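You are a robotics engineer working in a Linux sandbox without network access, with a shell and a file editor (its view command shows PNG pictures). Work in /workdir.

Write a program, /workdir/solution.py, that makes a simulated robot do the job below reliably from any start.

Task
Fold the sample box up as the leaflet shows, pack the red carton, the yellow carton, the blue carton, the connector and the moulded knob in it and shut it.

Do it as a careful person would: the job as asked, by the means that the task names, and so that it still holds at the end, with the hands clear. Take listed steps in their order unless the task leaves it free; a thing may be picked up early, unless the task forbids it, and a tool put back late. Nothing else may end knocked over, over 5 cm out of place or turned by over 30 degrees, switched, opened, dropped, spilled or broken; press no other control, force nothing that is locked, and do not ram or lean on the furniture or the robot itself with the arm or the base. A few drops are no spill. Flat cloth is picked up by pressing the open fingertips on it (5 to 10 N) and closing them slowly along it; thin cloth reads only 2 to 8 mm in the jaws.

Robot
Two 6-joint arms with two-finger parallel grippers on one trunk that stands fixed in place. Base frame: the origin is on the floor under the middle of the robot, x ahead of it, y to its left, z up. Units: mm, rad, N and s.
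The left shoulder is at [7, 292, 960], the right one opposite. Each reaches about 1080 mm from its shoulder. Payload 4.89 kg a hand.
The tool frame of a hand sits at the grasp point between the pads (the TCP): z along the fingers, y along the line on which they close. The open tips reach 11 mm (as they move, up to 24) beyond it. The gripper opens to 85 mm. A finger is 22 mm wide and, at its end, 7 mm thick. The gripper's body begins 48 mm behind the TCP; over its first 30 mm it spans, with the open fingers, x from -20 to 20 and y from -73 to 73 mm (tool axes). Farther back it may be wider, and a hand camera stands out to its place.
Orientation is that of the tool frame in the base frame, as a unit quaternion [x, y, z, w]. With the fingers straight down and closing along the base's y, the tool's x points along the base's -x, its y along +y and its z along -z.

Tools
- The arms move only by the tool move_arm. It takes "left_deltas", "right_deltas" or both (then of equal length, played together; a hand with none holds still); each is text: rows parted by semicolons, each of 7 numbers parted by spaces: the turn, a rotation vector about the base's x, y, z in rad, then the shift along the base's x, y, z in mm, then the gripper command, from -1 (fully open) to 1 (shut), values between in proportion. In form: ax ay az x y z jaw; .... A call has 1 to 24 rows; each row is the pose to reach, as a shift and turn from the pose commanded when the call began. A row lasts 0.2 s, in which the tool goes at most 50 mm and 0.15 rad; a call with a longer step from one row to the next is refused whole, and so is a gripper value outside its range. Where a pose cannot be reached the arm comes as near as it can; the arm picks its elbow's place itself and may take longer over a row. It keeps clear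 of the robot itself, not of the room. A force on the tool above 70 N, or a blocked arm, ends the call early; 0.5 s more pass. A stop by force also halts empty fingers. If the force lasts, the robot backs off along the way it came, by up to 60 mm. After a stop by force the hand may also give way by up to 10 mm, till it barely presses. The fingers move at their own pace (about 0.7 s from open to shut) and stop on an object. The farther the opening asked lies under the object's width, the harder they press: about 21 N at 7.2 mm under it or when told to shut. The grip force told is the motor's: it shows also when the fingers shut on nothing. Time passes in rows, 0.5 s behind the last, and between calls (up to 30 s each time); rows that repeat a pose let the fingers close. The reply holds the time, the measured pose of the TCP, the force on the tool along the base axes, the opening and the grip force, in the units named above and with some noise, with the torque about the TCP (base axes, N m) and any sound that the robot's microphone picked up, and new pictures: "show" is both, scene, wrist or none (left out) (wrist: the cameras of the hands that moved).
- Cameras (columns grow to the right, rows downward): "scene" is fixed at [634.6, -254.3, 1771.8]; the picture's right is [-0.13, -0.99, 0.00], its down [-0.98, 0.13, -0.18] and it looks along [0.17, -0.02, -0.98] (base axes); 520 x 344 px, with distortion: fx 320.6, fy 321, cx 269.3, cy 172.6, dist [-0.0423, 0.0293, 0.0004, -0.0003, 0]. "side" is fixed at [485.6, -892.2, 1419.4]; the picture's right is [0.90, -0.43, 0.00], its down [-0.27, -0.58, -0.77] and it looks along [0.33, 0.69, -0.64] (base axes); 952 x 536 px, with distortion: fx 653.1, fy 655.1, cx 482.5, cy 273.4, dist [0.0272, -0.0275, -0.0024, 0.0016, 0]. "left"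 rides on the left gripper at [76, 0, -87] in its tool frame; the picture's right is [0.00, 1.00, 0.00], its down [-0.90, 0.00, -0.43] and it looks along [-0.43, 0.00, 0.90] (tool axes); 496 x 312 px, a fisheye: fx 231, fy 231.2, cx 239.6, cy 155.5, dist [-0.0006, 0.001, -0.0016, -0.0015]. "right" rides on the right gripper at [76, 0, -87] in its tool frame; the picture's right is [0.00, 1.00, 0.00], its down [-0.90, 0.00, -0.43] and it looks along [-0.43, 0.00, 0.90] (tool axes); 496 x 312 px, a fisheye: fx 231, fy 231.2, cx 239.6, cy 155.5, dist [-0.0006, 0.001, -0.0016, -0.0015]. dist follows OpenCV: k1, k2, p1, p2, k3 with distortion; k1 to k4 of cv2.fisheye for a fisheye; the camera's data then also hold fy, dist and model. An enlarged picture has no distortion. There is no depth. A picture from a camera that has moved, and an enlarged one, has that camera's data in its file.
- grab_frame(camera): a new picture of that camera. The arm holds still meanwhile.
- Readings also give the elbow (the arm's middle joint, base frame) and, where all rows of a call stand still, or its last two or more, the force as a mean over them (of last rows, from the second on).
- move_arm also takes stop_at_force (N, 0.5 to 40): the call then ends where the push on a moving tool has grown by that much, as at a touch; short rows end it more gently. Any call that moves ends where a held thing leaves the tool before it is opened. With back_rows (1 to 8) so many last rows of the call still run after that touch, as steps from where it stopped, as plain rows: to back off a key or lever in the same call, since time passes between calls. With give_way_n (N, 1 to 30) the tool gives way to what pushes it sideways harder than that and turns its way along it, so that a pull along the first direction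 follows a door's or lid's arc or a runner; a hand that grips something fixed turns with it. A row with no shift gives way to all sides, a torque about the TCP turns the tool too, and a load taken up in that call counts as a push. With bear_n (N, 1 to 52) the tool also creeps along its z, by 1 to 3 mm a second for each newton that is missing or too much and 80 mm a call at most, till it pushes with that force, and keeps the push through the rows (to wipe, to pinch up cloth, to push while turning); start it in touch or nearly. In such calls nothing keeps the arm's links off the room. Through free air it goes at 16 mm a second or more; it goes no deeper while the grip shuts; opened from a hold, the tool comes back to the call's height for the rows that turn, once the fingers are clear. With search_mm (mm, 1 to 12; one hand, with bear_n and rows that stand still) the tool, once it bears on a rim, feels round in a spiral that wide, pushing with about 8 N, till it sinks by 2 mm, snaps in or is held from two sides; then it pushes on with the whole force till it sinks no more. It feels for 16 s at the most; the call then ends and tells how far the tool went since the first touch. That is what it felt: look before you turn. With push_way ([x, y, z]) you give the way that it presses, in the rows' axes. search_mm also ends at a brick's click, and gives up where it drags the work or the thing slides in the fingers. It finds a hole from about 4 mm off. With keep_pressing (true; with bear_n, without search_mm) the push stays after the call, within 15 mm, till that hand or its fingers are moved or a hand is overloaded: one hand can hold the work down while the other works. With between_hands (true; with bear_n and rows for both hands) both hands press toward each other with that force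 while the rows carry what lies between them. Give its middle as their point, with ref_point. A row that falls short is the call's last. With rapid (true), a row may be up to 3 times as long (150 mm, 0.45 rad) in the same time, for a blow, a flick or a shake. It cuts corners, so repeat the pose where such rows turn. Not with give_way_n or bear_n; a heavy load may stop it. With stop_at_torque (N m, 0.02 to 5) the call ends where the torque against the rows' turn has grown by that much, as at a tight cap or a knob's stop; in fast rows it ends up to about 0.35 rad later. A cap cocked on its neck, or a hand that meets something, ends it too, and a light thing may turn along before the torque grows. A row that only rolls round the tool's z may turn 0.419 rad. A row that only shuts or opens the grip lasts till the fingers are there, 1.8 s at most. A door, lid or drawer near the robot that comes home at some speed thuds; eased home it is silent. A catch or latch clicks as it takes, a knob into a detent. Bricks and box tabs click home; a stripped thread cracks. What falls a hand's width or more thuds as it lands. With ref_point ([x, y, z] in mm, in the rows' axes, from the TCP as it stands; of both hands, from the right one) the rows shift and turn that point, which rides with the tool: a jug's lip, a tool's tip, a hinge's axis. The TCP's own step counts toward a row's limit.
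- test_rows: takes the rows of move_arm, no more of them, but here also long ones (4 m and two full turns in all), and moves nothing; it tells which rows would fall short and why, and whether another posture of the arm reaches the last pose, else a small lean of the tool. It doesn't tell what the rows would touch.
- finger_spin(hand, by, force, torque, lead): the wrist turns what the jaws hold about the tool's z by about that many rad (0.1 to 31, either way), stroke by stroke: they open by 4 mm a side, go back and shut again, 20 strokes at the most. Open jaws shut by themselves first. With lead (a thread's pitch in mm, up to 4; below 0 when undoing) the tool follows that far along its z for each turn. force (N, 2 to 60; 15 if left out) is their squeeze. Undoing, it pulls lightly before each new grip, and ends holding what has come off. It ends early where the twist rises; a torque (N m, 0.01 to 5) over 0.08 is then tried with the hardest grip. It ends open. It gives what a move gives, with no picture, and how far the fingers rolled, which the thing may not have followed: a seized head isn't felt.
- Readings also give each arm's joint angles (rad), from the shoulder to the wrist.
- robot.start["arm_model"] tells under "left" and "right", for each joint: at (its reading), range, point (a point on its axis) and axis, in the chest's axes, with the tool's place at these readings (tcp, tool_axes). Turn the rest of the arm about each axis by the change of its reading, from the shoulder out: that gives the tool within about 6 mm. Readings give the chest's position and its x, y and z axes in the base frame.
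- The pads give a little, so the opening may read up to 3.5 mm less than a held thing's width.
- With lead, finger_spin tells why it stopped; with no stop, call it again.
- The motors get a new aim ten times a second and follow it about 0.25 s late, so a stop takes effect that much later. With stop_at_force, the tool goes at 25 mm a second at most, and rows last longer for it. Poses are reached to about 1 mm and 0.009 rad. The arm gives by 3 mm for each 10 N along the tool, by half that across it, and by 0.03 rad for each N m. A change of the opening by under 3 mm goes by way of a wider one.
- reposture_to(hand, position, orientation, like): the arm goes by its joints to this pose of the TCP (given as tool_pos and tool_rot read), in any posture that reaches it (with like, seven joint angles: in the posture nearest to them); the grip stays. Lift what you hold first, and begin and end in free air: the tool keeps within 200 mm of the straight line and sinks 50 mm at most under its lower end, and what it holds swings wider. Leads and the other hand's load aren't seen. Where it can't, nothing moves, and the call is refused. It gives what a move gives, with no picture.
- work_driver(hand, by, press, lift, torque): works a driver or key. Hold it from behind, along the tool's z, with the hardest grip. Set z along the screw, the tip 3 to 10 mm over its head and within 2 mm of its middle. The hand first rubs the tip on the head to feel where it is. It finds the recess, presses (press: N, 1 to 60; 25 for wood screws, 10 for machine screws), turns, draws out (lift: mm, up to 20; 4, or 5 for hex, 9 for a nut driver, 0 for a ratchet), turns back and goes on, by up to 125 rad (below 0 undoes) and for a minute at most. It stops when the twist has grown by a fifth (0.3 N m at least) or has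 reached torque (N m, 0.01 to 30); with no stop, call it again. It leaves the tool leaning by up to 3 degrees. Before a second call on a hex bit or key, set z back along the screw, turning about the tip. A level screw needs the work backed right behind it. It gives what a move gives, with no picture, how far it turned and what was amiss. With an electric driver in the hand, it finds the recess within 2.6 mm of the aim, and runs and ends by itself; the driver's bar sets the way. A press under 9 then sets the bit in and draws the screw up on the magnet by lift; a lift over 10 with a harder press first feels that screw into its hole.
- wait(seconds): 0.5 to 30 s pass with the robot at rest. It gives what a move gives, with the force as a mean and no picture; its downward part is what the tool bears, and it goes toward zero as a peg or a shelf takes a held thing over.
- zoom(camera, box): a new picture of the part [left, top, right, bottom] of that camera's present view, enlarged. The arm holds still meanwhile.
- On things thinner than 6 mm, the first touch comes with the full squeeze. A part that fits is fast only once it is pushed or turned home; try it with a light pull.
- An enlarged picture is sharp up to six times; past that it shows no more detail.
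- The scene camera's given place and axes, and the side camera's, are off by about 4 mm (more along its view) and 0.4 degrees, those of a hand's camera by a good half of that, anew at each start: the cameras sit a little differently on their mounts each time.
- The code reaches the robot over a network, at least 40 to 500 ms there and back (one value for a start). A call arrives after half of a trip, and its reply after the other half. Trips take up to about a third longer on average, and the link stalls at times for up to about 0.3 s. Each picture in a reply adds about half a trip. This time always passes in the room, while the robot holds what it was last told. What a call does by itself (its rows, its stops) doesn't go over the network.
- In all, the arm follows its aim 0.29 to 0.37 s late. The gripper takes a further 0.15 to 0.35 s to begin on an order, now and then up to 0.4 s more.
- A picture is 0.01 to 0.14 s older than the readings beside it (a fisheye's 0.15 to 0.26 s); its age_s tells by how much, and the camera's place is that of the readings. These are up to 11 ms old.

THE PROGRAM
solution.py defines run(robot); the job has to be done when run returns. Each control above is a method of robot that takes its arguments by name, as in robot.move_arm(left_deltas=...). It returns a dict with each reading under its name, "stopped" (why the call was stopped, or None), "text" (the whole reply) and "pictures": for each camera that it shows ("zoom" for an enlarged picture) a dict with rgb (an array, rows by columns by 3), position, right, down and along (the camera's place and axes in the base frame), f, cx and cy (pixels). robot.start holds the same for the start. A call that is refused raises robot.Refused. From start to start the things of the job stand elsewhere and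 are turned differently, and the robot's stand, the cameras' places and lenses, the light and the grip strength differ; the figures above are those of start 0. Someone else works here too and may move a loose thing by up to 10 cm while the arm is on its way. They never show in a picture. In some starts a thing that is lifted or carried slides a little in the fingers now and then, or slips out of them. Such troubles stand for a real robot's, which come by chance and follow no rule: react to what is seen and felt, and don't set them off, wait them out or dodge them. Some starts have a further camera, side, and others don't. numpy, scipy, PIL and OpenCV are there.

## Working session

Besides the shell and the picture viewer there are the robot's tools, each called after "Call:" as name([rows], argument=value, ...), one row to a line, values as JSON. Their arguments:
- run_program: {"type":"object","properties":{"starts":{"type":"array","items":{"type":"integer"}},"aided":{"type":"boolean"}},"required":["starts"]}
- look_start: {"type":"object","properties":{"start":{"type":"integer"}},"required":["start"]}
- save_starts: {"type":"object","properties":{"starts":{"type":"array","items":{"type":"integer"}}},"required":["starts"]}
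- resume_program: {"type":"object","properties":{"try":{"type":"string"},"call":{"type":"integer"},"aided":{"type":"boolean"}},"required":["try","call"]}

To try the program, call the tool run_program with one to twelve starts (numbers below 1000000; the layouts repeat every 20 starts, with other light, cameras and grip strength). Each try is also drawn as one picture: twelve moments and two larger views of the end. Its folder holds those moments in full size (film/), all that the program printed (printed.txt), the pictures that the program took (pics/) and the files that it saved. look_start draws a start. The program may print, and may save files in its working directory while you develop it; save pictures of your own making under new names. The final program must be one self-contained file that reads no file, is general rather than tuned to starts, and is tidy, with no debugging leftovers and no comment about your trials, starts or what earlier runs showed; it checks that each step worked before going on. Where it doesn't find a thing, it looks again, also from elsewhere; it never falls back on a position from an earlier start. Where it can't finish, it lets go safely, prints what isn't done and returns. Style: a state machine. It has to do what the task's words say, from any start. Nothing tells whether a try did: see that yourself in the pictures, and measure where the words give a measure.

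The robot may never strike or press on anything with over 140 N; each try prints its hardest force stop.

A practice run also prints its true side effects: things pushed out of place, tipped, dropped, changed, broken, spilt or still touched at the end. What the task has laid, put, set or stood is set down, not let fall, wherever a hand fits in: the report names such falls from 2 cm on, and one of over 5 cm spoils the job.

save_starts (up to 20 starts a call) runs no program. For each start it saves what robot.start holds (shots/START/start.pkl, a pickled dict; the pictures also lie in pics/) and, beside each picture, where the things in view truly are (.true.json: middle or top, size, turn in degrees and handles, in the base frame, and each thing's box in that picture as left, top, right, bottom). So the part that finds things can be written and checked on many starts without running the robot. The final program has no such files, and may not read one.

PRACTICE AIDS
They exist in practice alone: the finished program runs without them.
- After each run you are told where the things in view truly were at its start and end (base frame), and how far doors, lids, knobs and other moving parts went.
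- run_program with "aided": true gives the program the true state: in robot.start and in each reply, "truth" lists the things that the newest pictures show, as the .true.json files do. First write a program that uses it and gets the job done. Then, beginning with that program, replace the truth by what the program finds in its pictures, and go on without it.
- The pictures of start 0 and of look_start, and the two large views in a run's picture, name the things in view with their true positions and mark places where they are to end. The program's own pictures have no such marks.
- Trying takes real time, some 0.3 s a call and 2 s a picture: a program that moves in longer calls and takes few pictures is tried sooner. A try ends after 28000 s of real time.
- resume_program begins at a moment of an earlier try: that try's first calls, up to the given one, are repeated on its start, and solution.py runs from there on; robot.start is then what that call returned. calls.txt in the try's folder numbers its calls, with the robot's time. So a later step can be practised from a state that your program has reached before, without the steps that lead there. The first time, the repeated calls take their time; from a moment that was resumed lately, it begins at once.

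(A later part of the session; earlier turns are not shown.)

```bash
cd /workdir && cat src/model.py dev/hooks.py dev/x3.py; cat lg.sh b.sh bx.sh mk.sh
```

```text
# ---------------------------------------------------------------- the box and the things to pack

CARD = 3.0


def mirrored(half):
    return half + [(-u, v) for u, v in reversed(half)]


def blank_panels():
    """Each panel of the flat blank: its parent, a point of its crease, the way it runs from there, its outline."""
    panels = {
        'floor': (None, (0, 0), (0, 1), mirrored([(86.5, -64), (86.5, 64)])),
        'front': ('floor', (0, -64), (0, -1), mirrored([(88.3, -105), (88.3, -64)])),
        'top': ('front', (0, -105), (0, -1), mirrored([(84.5, -111.7), (84.5, -105)])),
        'inner': ('top', (0, -111.7), (0, -1), mirrored([(30.5, -149.6), (33, -152.5), (63, -152.5), (65.5, -149.6),
                                                         (81.7, -149.6), (84, -111.7)])),
        'back': ('floor', (0, 64), (0, 1), mirrored([(86.8, 64), (86.8, 105)])),
        'lid': ('back', (0, 105), (0, 1), mirrored([(83.3, 105), (83.3, 223)])),
        'tuck': ('lid', (0, 223), (0, 1), mirrored([(77.2, 223), (67.3, 256)]))}
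    for s in (1, -1):
        flip = lambda outline: [(s * u, v) for u, v in outline[::s]]
        panels['side', s] = ('floor', (86.5 * s, 0), (s, 0), flip([(86.5, -61.5), (127.8, -61.5), (127.8, 61.5),
                                                                   (86.5, 61.5)]))
        panels['ear', s, -1] = (('side', s), (0, -60.7), (0, -1), flip([(90.3, -113), (116, -113), (126.2, -92.7),
                                                                        (126.2, -60.7), (90.3, -60.7)]))
        panels['ear', s, 1] = (('side', s), (0, 60.7), (0, 1), flip([(90.3, 60.7), (126.2, 60.7), (126.2, 91),
                                                                     (116.5, 109.4), (90.3, 109.4)]))
        panels['wing', s] = ('lid', (81.8 * s, 0), (s, 0), flip([(81.8, 111.5), (89.5, 112.6), (95.5, 117), (103, 125),
                                                                 (109, 134.7), (115.2, 148.3), (115.2, 204), (81.8, 217)]))
    return panels


PANELS = blank_panels()
# The creases that stay as they are once the front wall's tabs are home.
LOCKED = {name: 89.0 for name in [('side', 1), ('side', -1), ('ear', 1, -1), ('ear', -1, -1), 'front', 'top', 'inner']}


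class Box(Frame):
    """The sample box: the frame of its floor (v points to the lid) and the angle of each crease."""

    def __init__(self, origin, yaw, folds=None):
        super().__init__(origin, yaw)
        self.folds = {name: 0.0 for name in PANELS} | (folds or {})

    @property
    def locked(self):
        return all(self.folds[name] == angle for name, angle in LOCKED.items())

    @property
    def lid_slope(self):
        """0 while the lid lies flat and open, 180 when it is shut."""
        return self.folds['back'] + self.folds['lid']

    @property
    def shut(self):
        return self.lid_slope > 171

    def at(self, frame):
        return Box(frame.origin, frame.yaw, self.folds)

    def folded(self, folds):
        return Box(self.origin, self.yaw, self.folds | folds)

    def placements(self):
        """For each panel, the turn and shift that take its flat mid-plane to where it is now."""
        placed = {None: (self.R, self.point(0, 0, CARD / 2))}
        for name, (parent, crease, run, _) in PANELS.items():
            (c, s), out, crease = planar(self.folds[name]), np.array([*run, 0.0]), np.array([*crease, 0.0])
            fold = np.eye(3) + (c - 1) * (np.outer(out, out) + np.outer(UP, UP)) \
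                + s * (np.outer(UP, out) - np.outer(out, UP))
            R, t = placed[parent]
            placed[name] = (R @ fold, t + R @ (crease - fold @ crease))
        del placed[None]
        return placed

    def outlines(self, offset=0.0):
        return {name: np.array([(u, v, offset) for u, v in PANELS[name][3]]) @ R.T + t
                for name, (R, t) in self.placements().items()}

    def corners(self):
        return np.concatenate(list(self.outlines().values()))


SIZES = {'red carton': (42, 30, 17), 'yellow carton': (42, 30, 17), 'blue carton': (42, 30, 17),
         'connector': (46, 18, 17), 'moulded knob': (32, 32, 16)}


class Thing(Frame):
    """One of the things to pack, as it lies: u runs along its longer level side."""

    def __init__(self, name, origin, yaw, size=None):
        super().__init__(origin, yaw)
        self.name, self.size, self.round = name, size or SIZES[name], 'knob' in name

    def at(self, frame):
        return Thing(self.name, frame.origin, frame.yaw, self.size)

    def corners(self):
        a, b, height = self.size
        ring = [planar(k * 22.5) * a / 2 for k in range(16)] if self.round else rectangle(a, b)
        return np.array([self.point(u, v, z) for z in (0, height) for u, v in ring])

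    def footprint(self):
        return self.corners()[:16 if self.round else 4]

    def rim(self):
        top = self.footprint() + UP * self.size[2]
        return np.concatenate([top + (np.roll(top, 1, 0) - top) * k / 6 for k in range(6)])


def rectangle(length, width):
    return [(-length / 2, -width / 2), (length / 2, -width / 2), (length / 2, width / 2), (-length / 2, width / 2)]

# ---- development only
import pickle,time,traceback
np.set_printoptions(precision=1,suppress=True,linewidth=220)
LOG=open('log.txt','w')
def log(*a):
    print(*a,file=LOG); LOG.flush()
TRUTH={}; COUNT=[0]; JOB=[None]; SHOT=[0]
OPT=globals().get('OPT',{})
def note(r):
    for t in r.get('truth') or []: TRUTH[t['name']]=dict(t,call=COUNT[0])
SHORT={('side',-1):('left side','Ls'),('side',1):('right side','Rs'),('ear',-1,-1):('left front ear','LF'),('ear',1,-1):('right front ear','RF'),('ear',-1,1):('left back ear','LB'),('ear',1,1):('right back ear','RB'),'front':('front wall','fw'),'top':('wall top','wt'),'inner':('inner wall','iw'),'back':('back wall','bw'),'lid':('lid','lid'),'tuck':('lid flap','tk'),('wing',-1):('left lid wing','Lw'),('wing',1):('right lid wing','Rw')}
def true_box():
    t=TRUTH.get('sample box')
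    if not t: return None
    f={k:TRUTH['sample box '+n]['now'] for k,(n,_) in SHORT.items() if 'sample box '+n in TRUTH}
    B=Box([*t['centre'][:2],740],t['yaw'],f)
    if 'sample box lid' in TRUTH:
        q=B.local(TRUTH['sample box lid']['pivot']); B.folds['back']=np.degrees(np.arctan2(q[2]-1.5,q[1]-64))*(TRUTH['sample box lid']['call']>=t['call'])
    return B
def angles(B): return ' '.join('%s%.0f'%(v[1],B.folds[k]) for k,v in SHORT.items() if abs(B.folds[k])>2)
_call=Arms.call
def _logged(s,name,**k):
    r=_call(s,name,**k); COUNT[0]+=1; note(r)
    if 't' in r:
        hs=[h for h in HANDS if h+'_deltas' in k] or HANDS
        extra=[l for l in r['text'].split('\n') if not l.startswith(('t:','left_','right_','chest','left joints','right joints','stopped in','truth'))]
        B=true_box()
        log(COUNT[0],name[:4],'t',r['t'],*[f"{h[0]} p{s.pose(h,min(85,s.width(h))).tip} F{np.array(s.reading[h+'_wrist_force'])} w{s.width(h)} q6 {np.degrees(s.reading[h+'_joint angles'][6]):.0f}" for h in hs],(r['stopped'] or '')[:150],*[e[:200] for e in extra],'|',angles(B) if B else '')
    return r
Arms.call=_logged
def dump(kind,views,**more):
    SHOT[0]+=1
    pickle.dump(dict(kind=kind,call=COUNT[0],pictures=[(v.camera,v.picture) for v in views],truth=dict(TRUTH),job=state_of(JOB[0]),**more),open('v%03d_%s.pkl'%(SHOT[0],kind),'wb'))
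def plain(x):
    if isinstance(x,(Frame,Pose)): return ('@',type(x).__name__,{k:plain(v) for k,v in vars(x).items()})
    if type(x) is dict: return {k:plain(v) for k,v in x.items()}
    return x
def unplain(x):
    if isinstance(x,tuple) and len(x)==3 and isinstance(x[0],str) and x[0]=='@':
        o=object.__new__(globals()[x[1]]); o.__dict__.update({k:unplain(v) for k,v in x[2].items()}); return o
    if type(x) is dict: return {k:unplain(v) for k,v in x.items()}
    return x
def state_of(j): return {k:plain(v) for k,v in vars(j).items() if k not in('arms','scene')}
def box_error(B):
    T=true_box()
    return 'err %s %.1f z%.1f | seen %s | true %s'%(T.local(B.origin)[:2],wrap(B.yaw-T.yaw),B.origin[2],angles(B),angles(T)) if T else 'at %s %.1f | seen %s'%(B.origin,B.yaw,angles(B))
_read_box=read_box
def read_box(views,box,unsure):
    dump('look',views); t0=time.process_time()
    B,q=_read_box(views,box,unsure); T=true_box()
    log('##',COUNT[0],'look v%d q%.2f'%(SHOT[0],q),box_error(B),'cpu%.1f'%(time.process_time()-t0))
    if OPT.get('help') and T:
        if apart(T.origin,B.origin)>3 or abs(wrap(T.yaw-B.yaw))>1.5: B=B.at(Frame([*T.origin[:2],B.origin[2]],T.yaw)); log('## HELP pose')
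        bad={k:T.folds[k] for k in SHORT if abs(T.folds[k]-B.folds[k])>20 and not(B.locked and k in LOCKED) and abs(T.folds[k])<170 and TRUTH.get('sample box '+SHORT[k][0] if k!='back' else 'sample box lid',{}).get('call',-9)>=COUNT[0]-1}
        if bad: B=B.folded(bad); log('## HELP folds',bad)
        q=1
    return B,q
_has_moved=has_moved
def has_moved(views,box):
    dump('guard',views); T=true_box(); g=max(min(cover([v],t)-cover([v],box) for v in views) for t in nudged(box,12))
    r=_has_moved(views,box)
    log('##',COUNT[0],'guard v%d gain %.0f'%(SHOT[0],g),'MOVED' if r else 'ok','true shift',box.local(T.origin)[:2] if T else '')
    return r
_find_edge=find_edge
def find_edge(*a):
    q,E=_find_edge(*a); log('## edge q%.2f'%q,E.origin[:2],'%.1f'%E.yaw); return q,E
_fit_box=fit_box
def fit_box(views,box,loose=None,mounts=None,**k):
    if mounts: dump('calib',views)
    B,q=_fit_box(views,box,loose,mounts,**k)
    if mounts:
        log('## calib q%.2f'%q,box_error(B),{c:np.round(m,2).tolist() for c,m in mounts.items()})
        if OPT.get('help'): q=1
    return B,q
def thing_error(t):
    T=TRUTH.get(t.name)
    return '%s %s size %s '%(t.name,t.origin,t.size)+('err %s %.0f tilt %s'%((t.origin-T['centre'])[:2],0 if t.round else wrap(t.yaw-T['yaw'],180),T['tilt']) if T else '')
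_search_thing=search_thing; _fit_thing=fit_thing; DEPTH=[0]
def helped(q,t,name):
    T=TRUTH.get(name)
    if OPT.get('help') and T and (t is None or q<0.3 or apart(t.origin,T['centre'])>5 or t.size!=SIZES[name] or (not t.round and abs(wrap(t.yaw-T['yaw'],180))>10)):
        log('## HELP thing'); return 1,Thing(name,[*T['centre'][:2],T['foot_top_z'][0]],T['yaw'])
    return q,t
def search_thing(view,name,places):
    dump('search',[view],name=name,places=places[::max(1,len(places)-1),::max(1,places.shape[1]-1)]); DEPTH[0]+=1
    q,t=_search_thing(view,name,places); DEPTH[0]-=1
    log('##',COUNT[0],'search v%d %s q%.2f'%(SHOT[0],view.camera,q),thing_error(t) if t else name+' none')
    return helped(q,t,name)
def fit_thing(view,guess,span):
    q,t=_fit_thing(view,guess,span)
    if DEPTH[0]: return q,t
    dump('fit',[view],guess=plain(guess)); log('##',COUNT[0],'fit v%d q%.2f'%(SHOT[0],q),thing_error(t))
    return helped(q,t,guess.name)
class Halt(Exception): pass
def wrap_state(name):
    f=getattr(Job,name)
    def g(s):
        if name==OPT.get('until'): raise Halt()
        JOB[0]=s; pickle.dump((name,state_of(s),{h:vars(p) for h,p in s.arms.aim.items()}),open('s%03d_%s.pkl'%(COUNT[0],name),'wb'))
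        log('## ---- call',COUNT[0],'t%.0f'%s.arms.reading['t'],name,*(['edge',s.edge.origin,'%.1f'%s.edge.yaw,s.ends] if name in('calibrate','make_room') else []))
        try:
            if OPT.get('scene') and name!=OPT.get('was') and name not in('find','calibrate','make_room'):
                v=s.overview(); dump('scene',[v]); q,B=search_box(v,s.box,200); log('## scene q%.2f'%q,box_error(B)[:30])
            OPT['was']=name
            return f(s)
        except Exception as e:
            log('## SETBACK',repr(e)[:300],[x.lineno for x in traceback.extract_tb(e.__traceback__)])
            if not isinstance(e,(Setback,s.arms.robot.Refused)): log(traceback.format_exc())
            OPT['setbacks']=OPT.get('setbacks',9)-1
            if OPT['setbacks']<0: raise Halt()
            raise
    setattr(Job,name,g)
for _n in STEPS: wrap_state(_n)
_run=run
def run(robot):
    note(robot.start)
    if 'resume' in OPT:
        name,st,aims=pickle.loads(OPT['resume']); COUNT[0]=OPT['call']
        robot.start.setdefault('arm_model',{h:{'point':[(60,y,0)]} for h,y in(('left',420),('right',-420))})
        def init(s,robot):
            s.arms=Arms(robot); s.doubted=None; s.tries=Counter(); s.__dict__.update(unplain(st)); s.box=s.box.folded(LOCKED if st.get('locked') else {}); s.last_look=None
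            for h in HANDS: s.arms.aim[h].width=aims[h]['width']; s.arms.aim[h].asked=aims[h]['asked']; s.arms.settle(h)
        Job.__init__=init; Job.find=lambda s:name
    try: _run(robot)
    except Halt: pass
    log('## end call',COUNT[0],'t%.0f'%JOB[0].arms.reading['t'])

DONE=set()
def group(): 
    if 'g' not in OPT: OPT['g']=int(JOB[0].first_poses['right'].tip[0]//3)%2; log('## group',OPT['g'])
    return OPT['g']
def once(key):
    if key in DONE: return False
    DONE.add(key); log('## INJECT',key); return True
_mv=Arms.move
def _move(s,paths,step=44.0,*a,**k):
    st=OPT.get('was'); h=next(iter(paths))
    if len(paths)==1 and len(paths[h])>9 and st in('sides','ears','front_wall','lid_flaps','back_wall') and not k and not a and group()==1 and once('cut '+st):
        _mv(s,{h:paths[h][:int(len(paths[h])*0.7)]},step); raise Setback('injected')
    return _mv(s,paths,step,*a,**k)
Arms.move=_move
_look=Job.look
def look(s):
    b=_look(s); st=OPT.get('was')
    if st in('sides','ears','front_wall','turn_round','back_wall','shut') and group()==0 and once('shift '+st):
        a=np.random.default_rng(COUNT[0]).uniform(0,360); s.place_box(b.at(Frame(b.origin+75*level(a),b.yaw+(a%30-15)))); s.last_look=s.arms.calls
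    return s.box
Job.look=look
_cradle=lid_cradle
def lid_cradle(box,s,lid,tuck,*a):
    if group()==0 and 'bad tuck' not in DONE: tuck=min(tuck,70)
    return _cradle(box,s,lid,tuck,*a)
_pl=Job.press_lid
def press_lid(s,hand,box):
    if group()==0: once('bad tuck')
    elif once('no press'):
        s.expect({'back': 88, 'lid': 92, 'tuck': 86}); off=s.arms.aim[hand].shifted(UP*25)
        return s.arms.move({hand:[off,off.shifted(box.way(160*s.side(hand),0,100))]})
    _pl(s,hand,box)
Job.press_lid=press_lid
#!/bin/bash
cd /workdir; for d in $(ls -d runs/*|tail -${1:-1}); do echo $d; python3 dev/brief.py $d/log.txt; done; date
#!/bin/bash
# ./b.sh "OPT dict" [state pickle to resume]
cd /workdir
python3 - "$1" "$2" > dev/opt.py <<'P'
import sys,os
print('OPT='+sys.argv[1])
if sys.argv[2]: print('OPT.update(call=%d,resume=%r)'%(int(os.path.basename(sys.argv[2])[1:4]),open(sys.argv[2],'rb').read()))
P
./mk.sh src/motion.py src/model.py src/vision.py src/paths.py src/job.py dev/opt.py dev/hooks.py
#!/bin/bash
# ./bx.sh "OPT dict" extra.py [state]
cd /workdir; ./b.sh "$1" "$3"; cat $2 >> solution.py; python3 -c "import ast;ast.parse(open('solution.py').read())"
#!/bin/bash
cd /workdir; cat "$@" > solution.py; python3 -c "import ast;ast.parse(open('solution.py').read())"
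```

```bash
cd /workdir && for r in 047_start213 051_start11 051_start4; do echo == $r; grep -n -B7 -A6 "above\|70 N\|force on" runs/$r/log.txt | cut -c1-260 | head -40; done
```

```text
== 047_start213
189-127 move t 373.9 l p[546.4 -84.9 900.4] F[ 0.8  0.1 -0.1] w0.1 q6 -35 r p[ 542.9 -299.4  898.8] F[ 0.4  0.3 -0.9] w0.0 q6 -71  | 
190-## 127 look v42 q0.69 at [ 675.3 -191.3  739.7] 89.9 | seen Ls89 Rs89 LF89 RF89 LB80 RB80 fw89 wt89 iw89 tk45 Lw93 Rw88 cpu0.2
191-128 move t 378.6 l p[556.2 -73.5 799.5] F[-0.4 -0.3  0.5] w0.1 q6 -21 r p[ 678.9 -213.3  795.2] F[-0.6 -1.  -0.2] w0.0 q6 -157  | 
192-## 128 guard v43 gain -605 ok true shift 
193-129 move t 380.3 r p[ 681.  -211.6  748.8] F[0.  0.1 0. ] w0.0 q6 -157  | 
194-130 move t 382.4 r p[ 681.3 -211.8  745.5] F[-11.8  -0.9  39.9] w0.0 q6 -157  | 
195-131 move t 385.2 l p[ 569.9 -129.1  696.3] F[ 0.5 -0.6 -0.6] w0.1 q6 -17  | 
196:132 move t 388.5 l p[ 582.9 -128.1  764.2] F[-2.2  1.1 -1.7] w0.1 q6 -21 stopped in row 14 (right hand): the force on the tool passed its limit at 70 N (the readings are from after the stop); the commanded pose is now the m stops so far: 1, the hardest at 
197:## SETBACK Setback('stopped in row 14 (right hand): the force on the tool passed its limit at 70 N (the readings are from after the stop); the commanded pose is now the measured one') [1648, 1305, 252]
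198:133 move t 390.9 l p[564.6 -96.  789.1] F[-0.7 -0.4 -0.6] w0.1 q6 -22  stops so far: 1, the hardest at 70 N | 
199:134 move t 392.3 r p[ 692.5 -229.1  785.7] F[ 0.1 -0.4 -0.3] w0.0 q6 -158  stops so far: 1, the hardest at 70 N | 
200:135 move t 394.0 l p[565.4 -96.3 928.1] F[ 0.5 -0.6  0.4] w0.1 q6 -22 r p[ 691.4 -228.   927.1] F[ 0.4  0.7 -0.2] w0.0 q6 -158  stops so far: 1, the hardest at 70 N | 
201-## ---- call 135 t394 back_wall
202:136 move t 398.0 l p[577.2 -83.7 930.3] F[-1.  -0.4  0. ] w0.1 q6 -37 r p[ 579.4 -299.2  930.2] F[ 0.1 -0.4 -0.3] w0.0 q6 -71  stops so far: 1, the hardest at 70 N | 
203-## 136 look v44 q0.50 at [ 697.7 -204.2  739.7] 84.0 | seen Ls89 Rs89 LF89 RF89 LB80 RB80 fw89 wt89 iw89 bw25 tk45 Lw93 Rw88 cpu2.7
204:137 move t 404.6 l p[ 403.9  146.6 1071.4] F[0.  1.2 0.2] w0.1 q6 21 r p[ 756.1 -209.8  803.8] F[ 0.   0.  -1.1] w26.5 q6 -78  stops so far: 1, the hardest at 70 N | 
205-## 137 guard v45 gain -2598 ok true shift 
206:138 move t 407.3 r p[ 758.6 -211.2  765.4] F[-0.3  0.7  0.4] w9.5 q6 -78  stops so far: 1, the hardest at 70 N | 
207:139 move t 408.8 r p[ 735.8 -194.   765.3] F[ 0.7 -0.3  2. ] w9.5 q6 -82  stops so far: 1, the hardest at 70 N | 
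208:140 move t 411.4 r p[ 735.6 -193.8  764.3] F[ 0.4  0.7 -0.9] w26.2 q6 -82  stops so far: 1, the hardest at 70 N | 
209:141 move t 412.9 r p[ 736.2 -192.2  881.3] F[0.5 0.3 0.7] w26.2 q6 -82  stops so far: 1, the hardest at 70 N | 
210-## ---- call 141 t413 back_wall
211:142 move t 416.5 l p[558.7 -83.9 898.1] F[0.7 0.  0.6] w0.1 q6 -36 r p[ 555.1 -300.9  901.4] F[-0.9 -0.5  0. ] w0.4 q6 -71  stops so far: 1, the hardest at 70 N | 
212-## 142 look v46 q0.77 at [ 675.8 -193.   739.7] 89.6 | seen Ls89 Rs89 LF89 RF89 LB80 RB80 fw89 wt89 iw89 bw23 tk45 Lw93 Rw88 cpu0.2
213:143 move t 421.2 l p[552.2 -75.  801.8] F[-0.1 -0.9  0.3] w0.1 q6 -21 r p[ 681.2 -214.5  795.7] F[ 0.3 -0.6 -0.1] w0.4 q6 -157  stops so far: 1, the hardest at 70 N | 
214-## 143 guard v47 gain -721 ok true shift 
215:144 move t 422.9 r p[ 680.5 -214.1  748.4] F[-0.2 -0.3  0.6] w0.4 q6 -157  stops so far: 1, the hardest at 70 N | 
216:145 move t 425.0 r p[ 680.8 -214.1  745.4] F[-10.2  -2.7  36.1] w0.4 q6 -157  stops so far: 1, the hardest at 70 N | 
217:146 move t 427.6 l p[ 565.4 -129.1  728. ] F[ 0.1 -0.5  0.5] w0.1 q6 -17  stops so far: 1, the hardest at 70 N | 
218:147 move t 431.2 l p[ 598.1 -130.3  771.1] F[-2.  -0.3 -3.4] w0.1 q6 -23  stops so far: 1, the hardest at 70 N | 
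219:148 wait t 434.9 l p[ 598.2 -129.5  772.1] F[-2.5 -0.9  0.3] w0.1 q6 -23 r p[ 682.7 -213.5  745.6] F[-6.5 -0.3 36.6] w0.4 q6 -157  stops so far: 1, the hardest at 70 N | 
220:149 move t 437.4 l p[549.9 -41.2 811.7] F[-0.1  0.9  0. ] w0.1 q6 -29  stops so far: 1, the hardest at 70 N | 
221:150 move t 440.2 l p[550.7 -42.  930.2] F[ 0.2 -0.3  0.1] w0.1 q6 -29 r p[ 680.4 -212.7  909.4] F[0.7 0.8 0.1] w0.4 q6 -157  stops so far: 1, the hardest at 70 N | 
222-## ---- call 150 t440 back_wall
223:151 move t 444.3 l p[579.  -83.3 927.9] F[0.4 1.5 0.5] w0.1 q6 -37 r p[ 579.3 -301.4  929.6] F[ 0.3  0.3 -0.3] w0.4 q6 -71  stops so far: 1, the hardest at 70 N | 
224-## 151 look v48 q0.74 at [ 677.2 -192.9  739.7] 89.1 | seen Ls89 Rs89 LF89 RF89 LB80 RB80 fw89 wt89 iw89 bw39 tk44 Lw93 Rw88 cpu2.5
225-## ---- call 151 t444 pack
226:152 move t 450.6 l p[ 405.5  148.7 1069.1] F[ 0.   0.8 -0.4] w0.1 q6 20  stops so far: 1, the hardest at 70 N | 
227:153 move t 454.3 r p[ 754.9 -448.1  939.6] F[-0.1 -0.7 -0.4] w59.9 q6 -11  stops so far: 1, the hardest at 70 N | 
228-## 153 search v49 right q0.71 red carton [ 785.7 -449.3  739.7] size (42, 30, 17) 
== 051_start11
224-139 move t 406.1 l p[543.7 -64.8 900.6] F[-0.1 -0.4  0.3] w0.4 q6 -36 r p[ 541.9 -281.9  894.3] F[-0.1  0.  -0.1] w0.0 q6 -69  | Ls89 Rs89 LF90 RF90 LB79 RB76 fw89 wt84 iw95 tk47 Lw93 Rw94
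225-## 139 look v50 q0.83 err [-0.  -0.8] -0.1 z739.6 | seen Ls89 Rs89 LF89 RF89 LB80 RB79 fw89 wt89 iw89 tk42 Lw94 Rw92 | true Ls89 Rs89 LF90 RF90 LB79 RB76 fw89 wt84 iw95 tk47 Lw93 Rw94 cpu0.2
226-140 move t 410.6 l p[555.1 -55.9 799.4] F[0.6 0.  0.7] w0.4 q6 -23 r p[ 682.5 -196.8  794.3] F[ 0.1  0.  -0.1] w0.0 q6 -155  | Ls89 Rs89 LF90 RF90 LB79 RB76 fw89 wt84 iw95 tk47 Lw93 Rw94
227-## 140 guard v51 gain -464 ok true shift [0.  0.8]
228-141 move t 412.3 r p[ 678.7 -193.   751.7] F[ 0.  -1.2 -0.1] w0.0 q6 -155  | Ls89 Rs89 LF90 RF90 LB79 RB76 fw89 wt84 iw95 tk47 Lw93 Rw94
229-142 move t 414.2 r p[ 679.  -193.   745.8] F[-11.3  -0.6  36.9] w0.0 q6 -155  | Ls89 Rs89 LF90 RF90 LB79 RB76 fw89 wt84 iw95 tk47 Lw93 Rw94
230-143 move t 416.9 l p[ 571.5 -113.1  695.8] F[ 0.2 -0.5  0.8] w0.4 q6 -18  | Ls89 Rs89 LF90 RF90 LB79 RB76 fw89 wt84 iw95 tk47 Lw93 Rw94
231:144 move t 420.6 l p[ 592.7 -113.8  769.8] F[-2.2  0.4 -0.8] w0.4 q6 -23 stopped in row 14 (right hand): the force on the tool passed its limit at 70 N (the readings are from after the stop); the commanded pose is now the m stops so far: 1, the hardest at 
232:## SETBACK Setback('stopped in row 14 (right hand): the force on the tool passed its limit at 70 N (the readings are from after the stop); the commanded pose is now the measured one') [1682, 1324, 1717, 264]
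233:145 move t 423.0 l p[562.6 -62.1 816.1] F[-0.3 -1.  -0.7] w0.4 q6 -26  stops so far: 1, the hardest at 70 N | Ls88 Rs89 LF90 RF90 LB79 RB86 fw90 wt74 iw105 tk47 Lw93 Rw94
234:146 move t 424.4 r p[ 692.8 -212.4  798.6] F[-0.3 -1.1 -0.3] w0.0 q6 -157  stops so far: 1, the hardest at 70 N | Ls88 Rs89 LF90 RF90 LB79 RB79 fw90 wt74 iw105 bw27 tk47 Lw93 Rw94
235:147 move t 425.8 l p[561.7 -64.  928.8] F[-0.4  0.3 -0.5] w0.4 q6 -26 r p[ 696.6 -217.2  930.1] F[0.2 0.1 0.7] w0.0 q6 -157  stops so far: 1, the hardest at 70 N | Ls88 Rs89 LF90 RF90 LB79 RB79 fw90 wt74 iw105 bw27 tk48 Lw93 Rw94
236-## ---- call 147 t426 back_wall
237:148 move t 429.7 l p[577.  -65.5 930.2] F[ 0.1  0.  -0.4] w0.4 q6 -38 r p[ 573.8 -280.3  928.5] F[ 0.6 -0.3  0.3] w0.0 q6 -69  stops so far: 1, the hardest at 70 N | Ls88 Rs88 LF90 RF90 LB79 RB79 fw90 wt74 iw105 bw27 tk48 Lw93 Rw94
238-## 148 look v52 q0.83 err [ 0.9 -0.2] 0.6 z739.6 | seen Ls89 Rs89 LF89 RF89 LB80 RB79 fw89 wt89 iw89 bw27 tk42 Lw94 Rw92 | true Ls88 Rs88 LF90 RF90 LB79 RB79 fw90 wt74 iw105 bw27 tk48 Lw93 Rw94 cpu2.5
239:149 move t 436.4 l p[ 452.2  221.9 1004.8] F[ 0.3 -0.3  0.3] w0.4 q6 9 r p[ 747.3 -181.7  802. ] F[ 0.   1.  -0.2] w25.9 q6 -74  stops so far: 1, the hardest at 70 N | Ls88 Rs88 LF90 RF90 LB79 RB79 fw90 wt74 iw105 tk48 Lw93 Rw94
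240-## 149 guard v53 gain -2090 ok true shift [-0.9  0.2]
241:150 move t 439.0 r p[ 746.7 -180.8  765.9] F[-0.3  0.9  4.3] w9.8 q6 -74  stops so far: 1, the hardest at 70 N | Ls88 Rs88 LF90 RF90 LB79 RB79 fw90 wt74 iw107 tk48 Lw93 Rw94
242:151 move t 440.4 r p[ 733.9 -172.7  765.7] F[ 0.8 -0.5  4.1] w9.8 q6 -81  stops so far: 1, the hardest at 70 N | Ls88 Rs88 LF90 RF90 LB79 RB79 fw90 wt74 iw107 tk48 Lw93 Rw94
243:152 move t 442.7 r p[ 732.9 -172.2  764.2] F[ 0.   0.6 -0.5] w26.7 q6 -81  stops so far: 1, the hardest at 70 N | Ls88 Rs88 LF90 RF90 LB79 RB79 fw90 wt73 iw106 tk48 Lw93 Rw94
244:153 move t 444.1 r p[ 735.6 -175.7  890.1] F[-0.3  0.1  0.5] w26.7 q6 -81  stops so far: 1, the hardest at 70 N | Ls88 Rs88 LF90 RF90 LB79 RB79 fw90 wt73 iw106 tk48 Lw93 Rw94
245-## ---- call 153 t444 back_wall
246:154 move t 447.7 l p[559.  -66.1 902.3] F[0.4 0.  0. ] w0.4 q6 -37 r p[ 555.8 -279.6  897.9] F[ 0.8  0.3 -0.3] w0.1 q6 -70  stops so far: 1, the hardest at 70 N | Ls88 Rs88 LF90 RF90 LB79 RB79 fw90 wt73 iw106 bw27 tk48 Lw93 Rw94
247-## 154 look v54 q0.79 err [ 0.6 -0.5] 0.1 z739.6 | seen Ls89 Rs89 LF89 RF89 LB80 RB79 fw89 wt89 iw89 bw27 tk43 Lw94 Rw92 | true Ls88 Rs88 LF90 RF90 LB79 RB79 fw90 wt73 iw106 bw27 tk48 Lw93 Rw94 cpu0.2
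248:155 move t 452.4 l p[548.6 -57.8 799.9] F[ 0.7 -0.2  0.1] w0.4 q6 -22 r p[ 679.2 -194.1  797.5] F[ 0.2  0.1 -0.7] w0.1 q6 -155  stops so far: 1, the hardest at 70 N | Ls88 Rs88 LF90 RF90 LB79 RB79 fw90 wt73 iw106 tk48 Lw93 Rw94
249-## 155 guard v55 gain -529 ok true shift [-0.6  0.5]
250:156 move t 454.1 r p[ 677.5 -190.6  749.2] F[ 0.8 -0.4  0.3] w0.1 q6 -155  stops so far: 1, the hardest at 70 N | Ls88 Rs88 LF90 RF90 LB79 RB79 fw90 wt73 iw106 tk48 Lw93 Rw94
251:157 move t 456.1 r p[ 677.7 -190.4  745.5] F[-12.8  -1.1  38.2] w0.1 q6 -155  stops so far: 1, the hardest at 70 N | Ls88 Rs88 LF90 RF90 LB79 RB79 fw90 wt73 iw106 tk48 Lw93 Rw94
252:158 move t 458.5 l p[ 565.2 -112.1  729.1] F[-0.7 -0.1 -0.5] w0.4 q6 -18  stops so far: 1, the hardest at 70 N | Ls88 Rs88 LF90 RF90 LB79 RB79 fw90 wt73 iw106 tk48 Lw93 Rw94
253:159 move t 462.1 l p[ 595.2 -110.8  771.2] F[-2.3  0.4 -2.3] w0.4 q6 -24  stops so far: 1, the hardest at 70 N | Ls88 Rs88 LF90 RF90 LB89 RB89 fw90 wt73 iw106 tk48 Lw93 Rw94
254:160 wait t 465.7 l p[ 595.4 -110.7  771.8] F[-1.7  0.5  0.3] w0.4 q6 -23 r p[ 679.4 -190.1  745.6] F[-7.8  0.9 37. ] w0.1 q6 -155  stops so far: 1, the hardest at 70 N | Ls88 Rs88 LF90 RF90 LB89 RB89 fw90 wt73 iw106 tk48 Lw93 Rw94
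255:161 move t 467.3 l p[545.4 -20.4 811.2] F[ 1.6 -0.3  0.2] w0.4 q6 -30  stops so far: 1, the hardest at 70 N | Ls88 Rs88 LF90 RF90 LB83 RB89 fw90 wt73 iw106 tk48 Lw93 Rw94
256:162 move t 469.0 l p[545.5 -20.8 925.4] F[0.2 0.3 0.7] w0.4 q6 -30 r p[ 679.1 -189.6  910.4] F[ 0.  -0.2 -0.6] w0.1 q6 -155  stops so far: 1, the hardest at 70 N | Ls88 Rs88 LF90 RF90 LB83 RB89 fw90 wt73 iw106 tk48 Lw93 Rw94
257-## ---- call 162 t469 back_wall
258:163 move t 473.9 l p[575.8 -67.  933.4] F[-0.5  0.2  0.7] w0.4 q6 -38 r p[ 574.6 -282.5  928.8] F[-0.7 -0.6 -0.1] w0.1 q6 -70  stops so far: 1, the hardest at 70 N | Ls88 Rs88 LF90 RF90 LB83 RB83 fw90 wt73 iw106 bw39 tk48 Lw93 Rw94
259-## 163 look v56 q0.77 err [ 0.6 -0.5] 0.7 z739.6 | seen Ls89 Rs89 LF89 RF89 LB80 RB79 fw89 wt89 iw89 bw39 tk43 Lw94 Rw92 | true Ls88 Rs88 LF90 RF90 LB83 RB83 fw90 wt73 iw106 bw39 tk48 Lw93 Rw94 cpu2.5
260-## ---- call 163 t474 pack
261:164 move t 480.1 l p[ 451.4  221.  1004.3] F[ 0.2 -0.3 -0.5] w0.4 q6 9  stops so far: 1, the hardest at 70 N | Ls88 Rs88 LF90 RF90 LB83 RB83 fw90 wt73 iw106 bw39 tk48 Lw93 Rw94
262:165 move t 483.5 r p[ 816.6 -389.   939. ] F[ 0.4 -0.2  0.1] w59.8 q6 -10  stops so far: 1, the hardest at 70 N | Ls88 Rs88 LF90 RF90 LB83 RB83 fw90 wt73 iw106 tk48 Lw93 Rw94
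263-## 165 search v57 right q0.70 red carton [ 849.5 -391.1  739.6] size (42, 30, 17) err [0.5 0.9] -1 tilt 0
== 051_start4
246-## 162 look v50 q0.74 err [ 0.7 -2. ] -0.1 z739.6 | seen Ls89 Rs89 LF89 RF89 LB80 RB80 fw89 wt89 iw89 tk52 Lw93 Rw84 | true Ls89 Rs89 LF90 RF90 LB81 RB79 fw89 wt87 iw92 tk58 Lw88 Rw86 cpu0.2
247-163 move t 469.4 l p[556.6 -97.2 798. ] F[ 0.3 -0.6  0.4] w0.1 q6 -19 r p[ 679.2 -233.4  794.1] F[ 0.  -0.7  0.1] w0.0 q6 -158  | Ls89 Rs89 LF90 RF90 LB81 RB79 fw89 wt87 iw92 tk58 Lw88 Rw86
248-## 163 guard v51 gain -330 ok true shift [-0.7  2. ]
249-164 move t 471.1 r p[ 678.5 -235.1  749.9] F[-0.4 -0.2 -0.7] w0.0 q6 -159  | Ls89 Rs89 LF90 RF90 LB81 RB79 fw89 wt87 iw92 tk58 Lw88 Rw86
250-165 move t 473.1 r p[ 678.6 -235.1  745.7] F[-11.6   0.9  38.9] w0.0 q6 -159  | Ls89 Rs89 LF90 RF90 LB81 RB79 fw89 wt87 iw92 tk58 Lw88 Rw86
251-166 move t 475.0 l p[ 568.8 -151.4  696.2] F[ 0.1 -0.1 -0.9] w0.1 q6 -16  | Ls89 Rs89 LF90 RF90 LB81 RB79 fw89 wt87 iw92 tk58 Lw88 Rw86
252-## INJECT cut back_wall
253:167 move t 477.7 l p[ 573.3 -152.4  752.5] F[-1.5  1.9 -0.6] w0.1 q6 -17 stopped in row 9 (right hand): the force on the tool passed its limit at 70 N (the readings are from after the stop); the commanded pose is now the me stops so far: 1, the hardest at 
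254:## SETBACK Setback('stopped in row 9 (right hand): the force on the tool passed its limit at 70 N (the readings are from after the stop); the commanded pose is now the measured one') [1682, 1324, 1716, 264]
255:168 move t 479.5 l p[538.3 -93.  793.4] F[-0.4 -0.2  0.2] w0.1 q6 -20  stops so far: 1, the hardest at 70 N | Ls88 Rs89 LF90 RF90 LB81 RB83 fw89 wt80 iw98 tk58 Lw88 Rw86
256:169 move t 481.0 r p[ 689.  -256.7  797.8] F[-0.3  0.6  0.3] w0.0 q6 -161  stops so far: 1, the hardest at 70 N | Ls88 Rs89 LF90 RF90 LB81 RB79 fw89 wt80 iw98 tk58 Lw88 Rw86
257:170 move t 482.6 l p[536.6 -91.3 928.8] F[-0.3  1.4  0.2] w0.1 q6 -20 r p[ 691.  -256.1  926.6] F[ 0.8 -0.2 -0.1] w0.0 q6 -161  stops so far: 1, the hardest at 70 N | Ls88 Rs89 LF90 RF90 LB81 RB79 fw89 wt80 iw98 tk58 Lw88 Rw86
258-## ---- call 170 t483 back_wall
259:171 move t 486.6 l p[ 580.7 -107.3  929.5] F[-0.1 -0.3  0.1] w0.1 q6 -35 r p[ 577.4 -322.7  931.1] F[ 0.2 -0.2 -0.4] w0.0 q6 -74  stops so far: 1, the hardest at 70 N | Ls88 Rs88 LF90 RF90 LB81 RB79 fw89 wt80 iw98 bw12 tk58 Lw88 Rw86
260-## 171 look v52 q0.81 err [ 0.5 -0.7] -0.4 z739.6 | seen Ls89 Rs89 LF89 RF89 LB80 RB80 fw89 wt89 iw89 bw11 tk53 Lw93 Rw84 | true Ls88 Rs88 LF90 RF90 LB81 RB79 fw89 wt80 iw98 bw12 tk58 Lw88 Rw86 cpu2.6
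261:172 move t 493.6 l p[552.6 -95.9 800.1] F[ 0.3  0.4 -0.4] w0.1 q6 -20 r p[ 681.3 -235.8  793.6] F[-0.5  0.2  0.2] w0.0 q6 -158  stops so far: 1, the hardest at 70 N | Ls88 Rs88 LF90 RF90 LB81 RB79 fw89 wt80 iw98 tk58 Lw88 Rw86
262-## 172 guard v53 gain -481 ok true shift [-0.5  0.7]
263:173 move t 495.4 r p[ 683.1 -233.1  750.3] F[-0.1 -0.3 -0.1] w0.0 q6 -158  stops so far: 1, the hardest at 70 N | Ls88 Rs88 LF90 RF90 LB81 RB79 fw89 wt80 iw98 tk58 Lw88 Rw86
264:174 move t 497.4 r p[ 683.4 -233.3  745.5] F[-10.3   0.4  36.5] w0.0 q6 -158  stops so far: 1, the hardest at 70 N | Ls88 Rs88 LF90 RF90 LB81 RB79 fw89 wt80 iw98 tk58 Lw88 Rw86
265:175 move t 500.0 l p[ 564.  -148.3  715.2] F[ 0.3  0.1 -1. ] w0.1 q6 -17  stops so far: 1, the hardest at 70 N | Ls88 Rs88 LF90 RF90 LB81 RB79 fw89 wt80 iw98 tk58 Lw88 Rw86
266:176 move t 503.6 l p[ 600.6 -149.6  772.6] F[-3.1  0.7 -1. ] w0.1 q6 -23  stops so far: 1, the hardest at 70 N | Ls88 Rs88 LF90 RF90 LB89 RB89 fw89 wt80 iw98 tk58 Lw88 Rw86
267:177 wait t 507.2 l p[ 600.6 -149.5  772.7] F[-2.2  0.6 -0.2] w0.1 q6 -23 r p[ 684.6 -233.2  745.3] F[-6.   0.9 36.6] w0.0 q6 -158  stops so far: 1, the hardest at 70 N | Ls88 Rs88 LF90 RF90 LB89 RB89 fw89 wt80 iw98 tk58 Lw88 Rw86
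268:178 move t 508.9 l p[552.7 -56.8 811.6] F[-0.3 -0.3 -0.2] w0.1 q6 -28  stops so far: 1, the hardest at 70 N | Ls88 Rs88 LF90 RF90 LB83 RB89 fw89 wt80 iw98 tk58 Lw88 Rw86
269:179 move t 510.7 l p[552.1 -57.9 928.8] F[-0.3  0.7  0.9] w0.1 q6 -28 r p[ 683.  -234.8  910.3] F[ 0.7  0.9 -0.2] w0.0 q6 -158  stops so far: 1, the hardest at 70 N | Ls88 Rs88 LF90 RF90 LB83 RB89 fw89 wt80 iw98 tk58 Lw88 Rw86
270-## ---- call 179 t511 back_wall
271:180 move t 514.7 l p[ 581.7 -107.   929.2] F[ 0.4 -1.1  0.5] w0.1 q6 -35 r p[ 581.4 -321.5  928.6] F[-0.4  0.1 -0.9] w0.0 q6 -74  stops so far: 1, the hardest at 70 N | Ls88 Rs88 LF90 RF90 LB83 RB83 fw89 wt80 iw98 bw39 tk58 Lw88 Rw86
272-## 180 look v54 q0.77 err [ 1.3 -1.3] 0.4 z739.6 | seen Ls89 Rs89 LF89 RF89 LB80 RB80 fw89 wt89 iw89 bw37 tk52 Lw93 Rw84 | true Ls88 Rs88 LF90 RF90 LB83 RB83 fw89 wt80 iw98 bw39 tk58 Lw88 Rw86 cpu2.4
273-## ---- call 180 t515 pack
274:181 move t 521.9 l p[428.9 182.7 964.5] F[-0.6  0.4 -0.6] w0.1 q6 15  stops so far: 1, the hardest at 70 N | Ls88 Rs88 LF90 RF90 LB83 RB83 fw89 wt80 iw98 bw39 tk58 Lw88 Rw86
275:182 move t 525.9 r p[ 668.  -566.5  936. ] F[ 0.  -0.4  0.3] w60.4 q6 -12  stops so far: 1, the hardest at 70 N | Ls88 Rs88 LF90 RF90 LB83 RB83 fw89 wt80 iw98 bw39 tk58 Lw88 Rw86
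276-## 182 search v55 right q0.65 red carton [ 696.7 -574.4  739.6] size (42, 30, 17) err [ 0.7 -0.4] 1 tilt 0
277-## 182 fit v56 q0.65 red carton [ 696.8 -574.2  739.6] size (42, 30, 17) err [ 0.8 -0.2] 1 tilt 0
278:183 move t 529.3 r p[ 695.2 -576.3  803.4] F[ 0.3 -0.5 -0.6] w50.2 q6 -41  stops so far: 1, the hardest at 70 N | Ls88 Rs88 LF90 RF90 LB83 RB83 fw89 wt80 iw98 tk58 Lw88 Rw86
279-## 183 fit v57 q0.73 red carton [ 696.8 -573.7  739.6] size (42, 30, 17) err [0.8 0.3] -1 tilt 0
280:184 move t 531.1 r p[ 697.3 -571.7  765.9] F[ 0.1 -0.3 -0.7] w50.2 q6 -39  stops so far: 1, the hardest at 70 N | Ls88 Rs88 LF90 RF90 LB83 RB83 fw89 wt80 iw98 tk58 Lw88 Rw86
281:185 move t 532.9 r p[ 696.6 -573.5  744.4] F[-0.6  0.3 -0.6] w50.2 q6 -39  stops so far: 1, the hardest at 70 N | Ls88 Rs88 LF90 RF90 LB83 RB83 fw89 wt80 iw98 tk58 Lw88 Rw86
282:186 move t 535.4 r p[ 697.  -573.6  743.7] F[-0.1 -0.4 -0.2] w29.7 q6 -39  stops so far: 1, the hardest at 70 N | Ls88 Rs88 LF90 RF90 LB83 RB83 fw89 wt80 iw98 tk58 Lw88 Rw86
283:187 move t 539.9 r p[ 660.9 -164.8  795. ] F[ 0.4 -0.3  0.1] w29.7 q6 -77  stops so far: 1, the hardest at 70 N | Ls88 Rs88 LF90 RF90 LB83 RB83 fw89 wt80 iw98 tk58 Lw88 Rw86
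284:188 move t 541.3 r p[ 661.  -166.1  770.1] F[-1.5  0.1 -1.4] w29.7 q6 -77  stops so far: 1, the hardest at 70 N | Ls88 Rs88 LF90 RF90 LB83 RB83 fw89 wt80 iw98 tk58 Lw88 Rw86
285:189 move t 543.7 r p[ 661.2 -165.   745.9] F[-0.6  0.1  0.9] w29.7 q6 -78 stopped in row 7 (right hand): the force on the tool changed by as much as was asked; the commanded pose now lies on the row's line, as far along as t stops so far: 1, the hardest at
```

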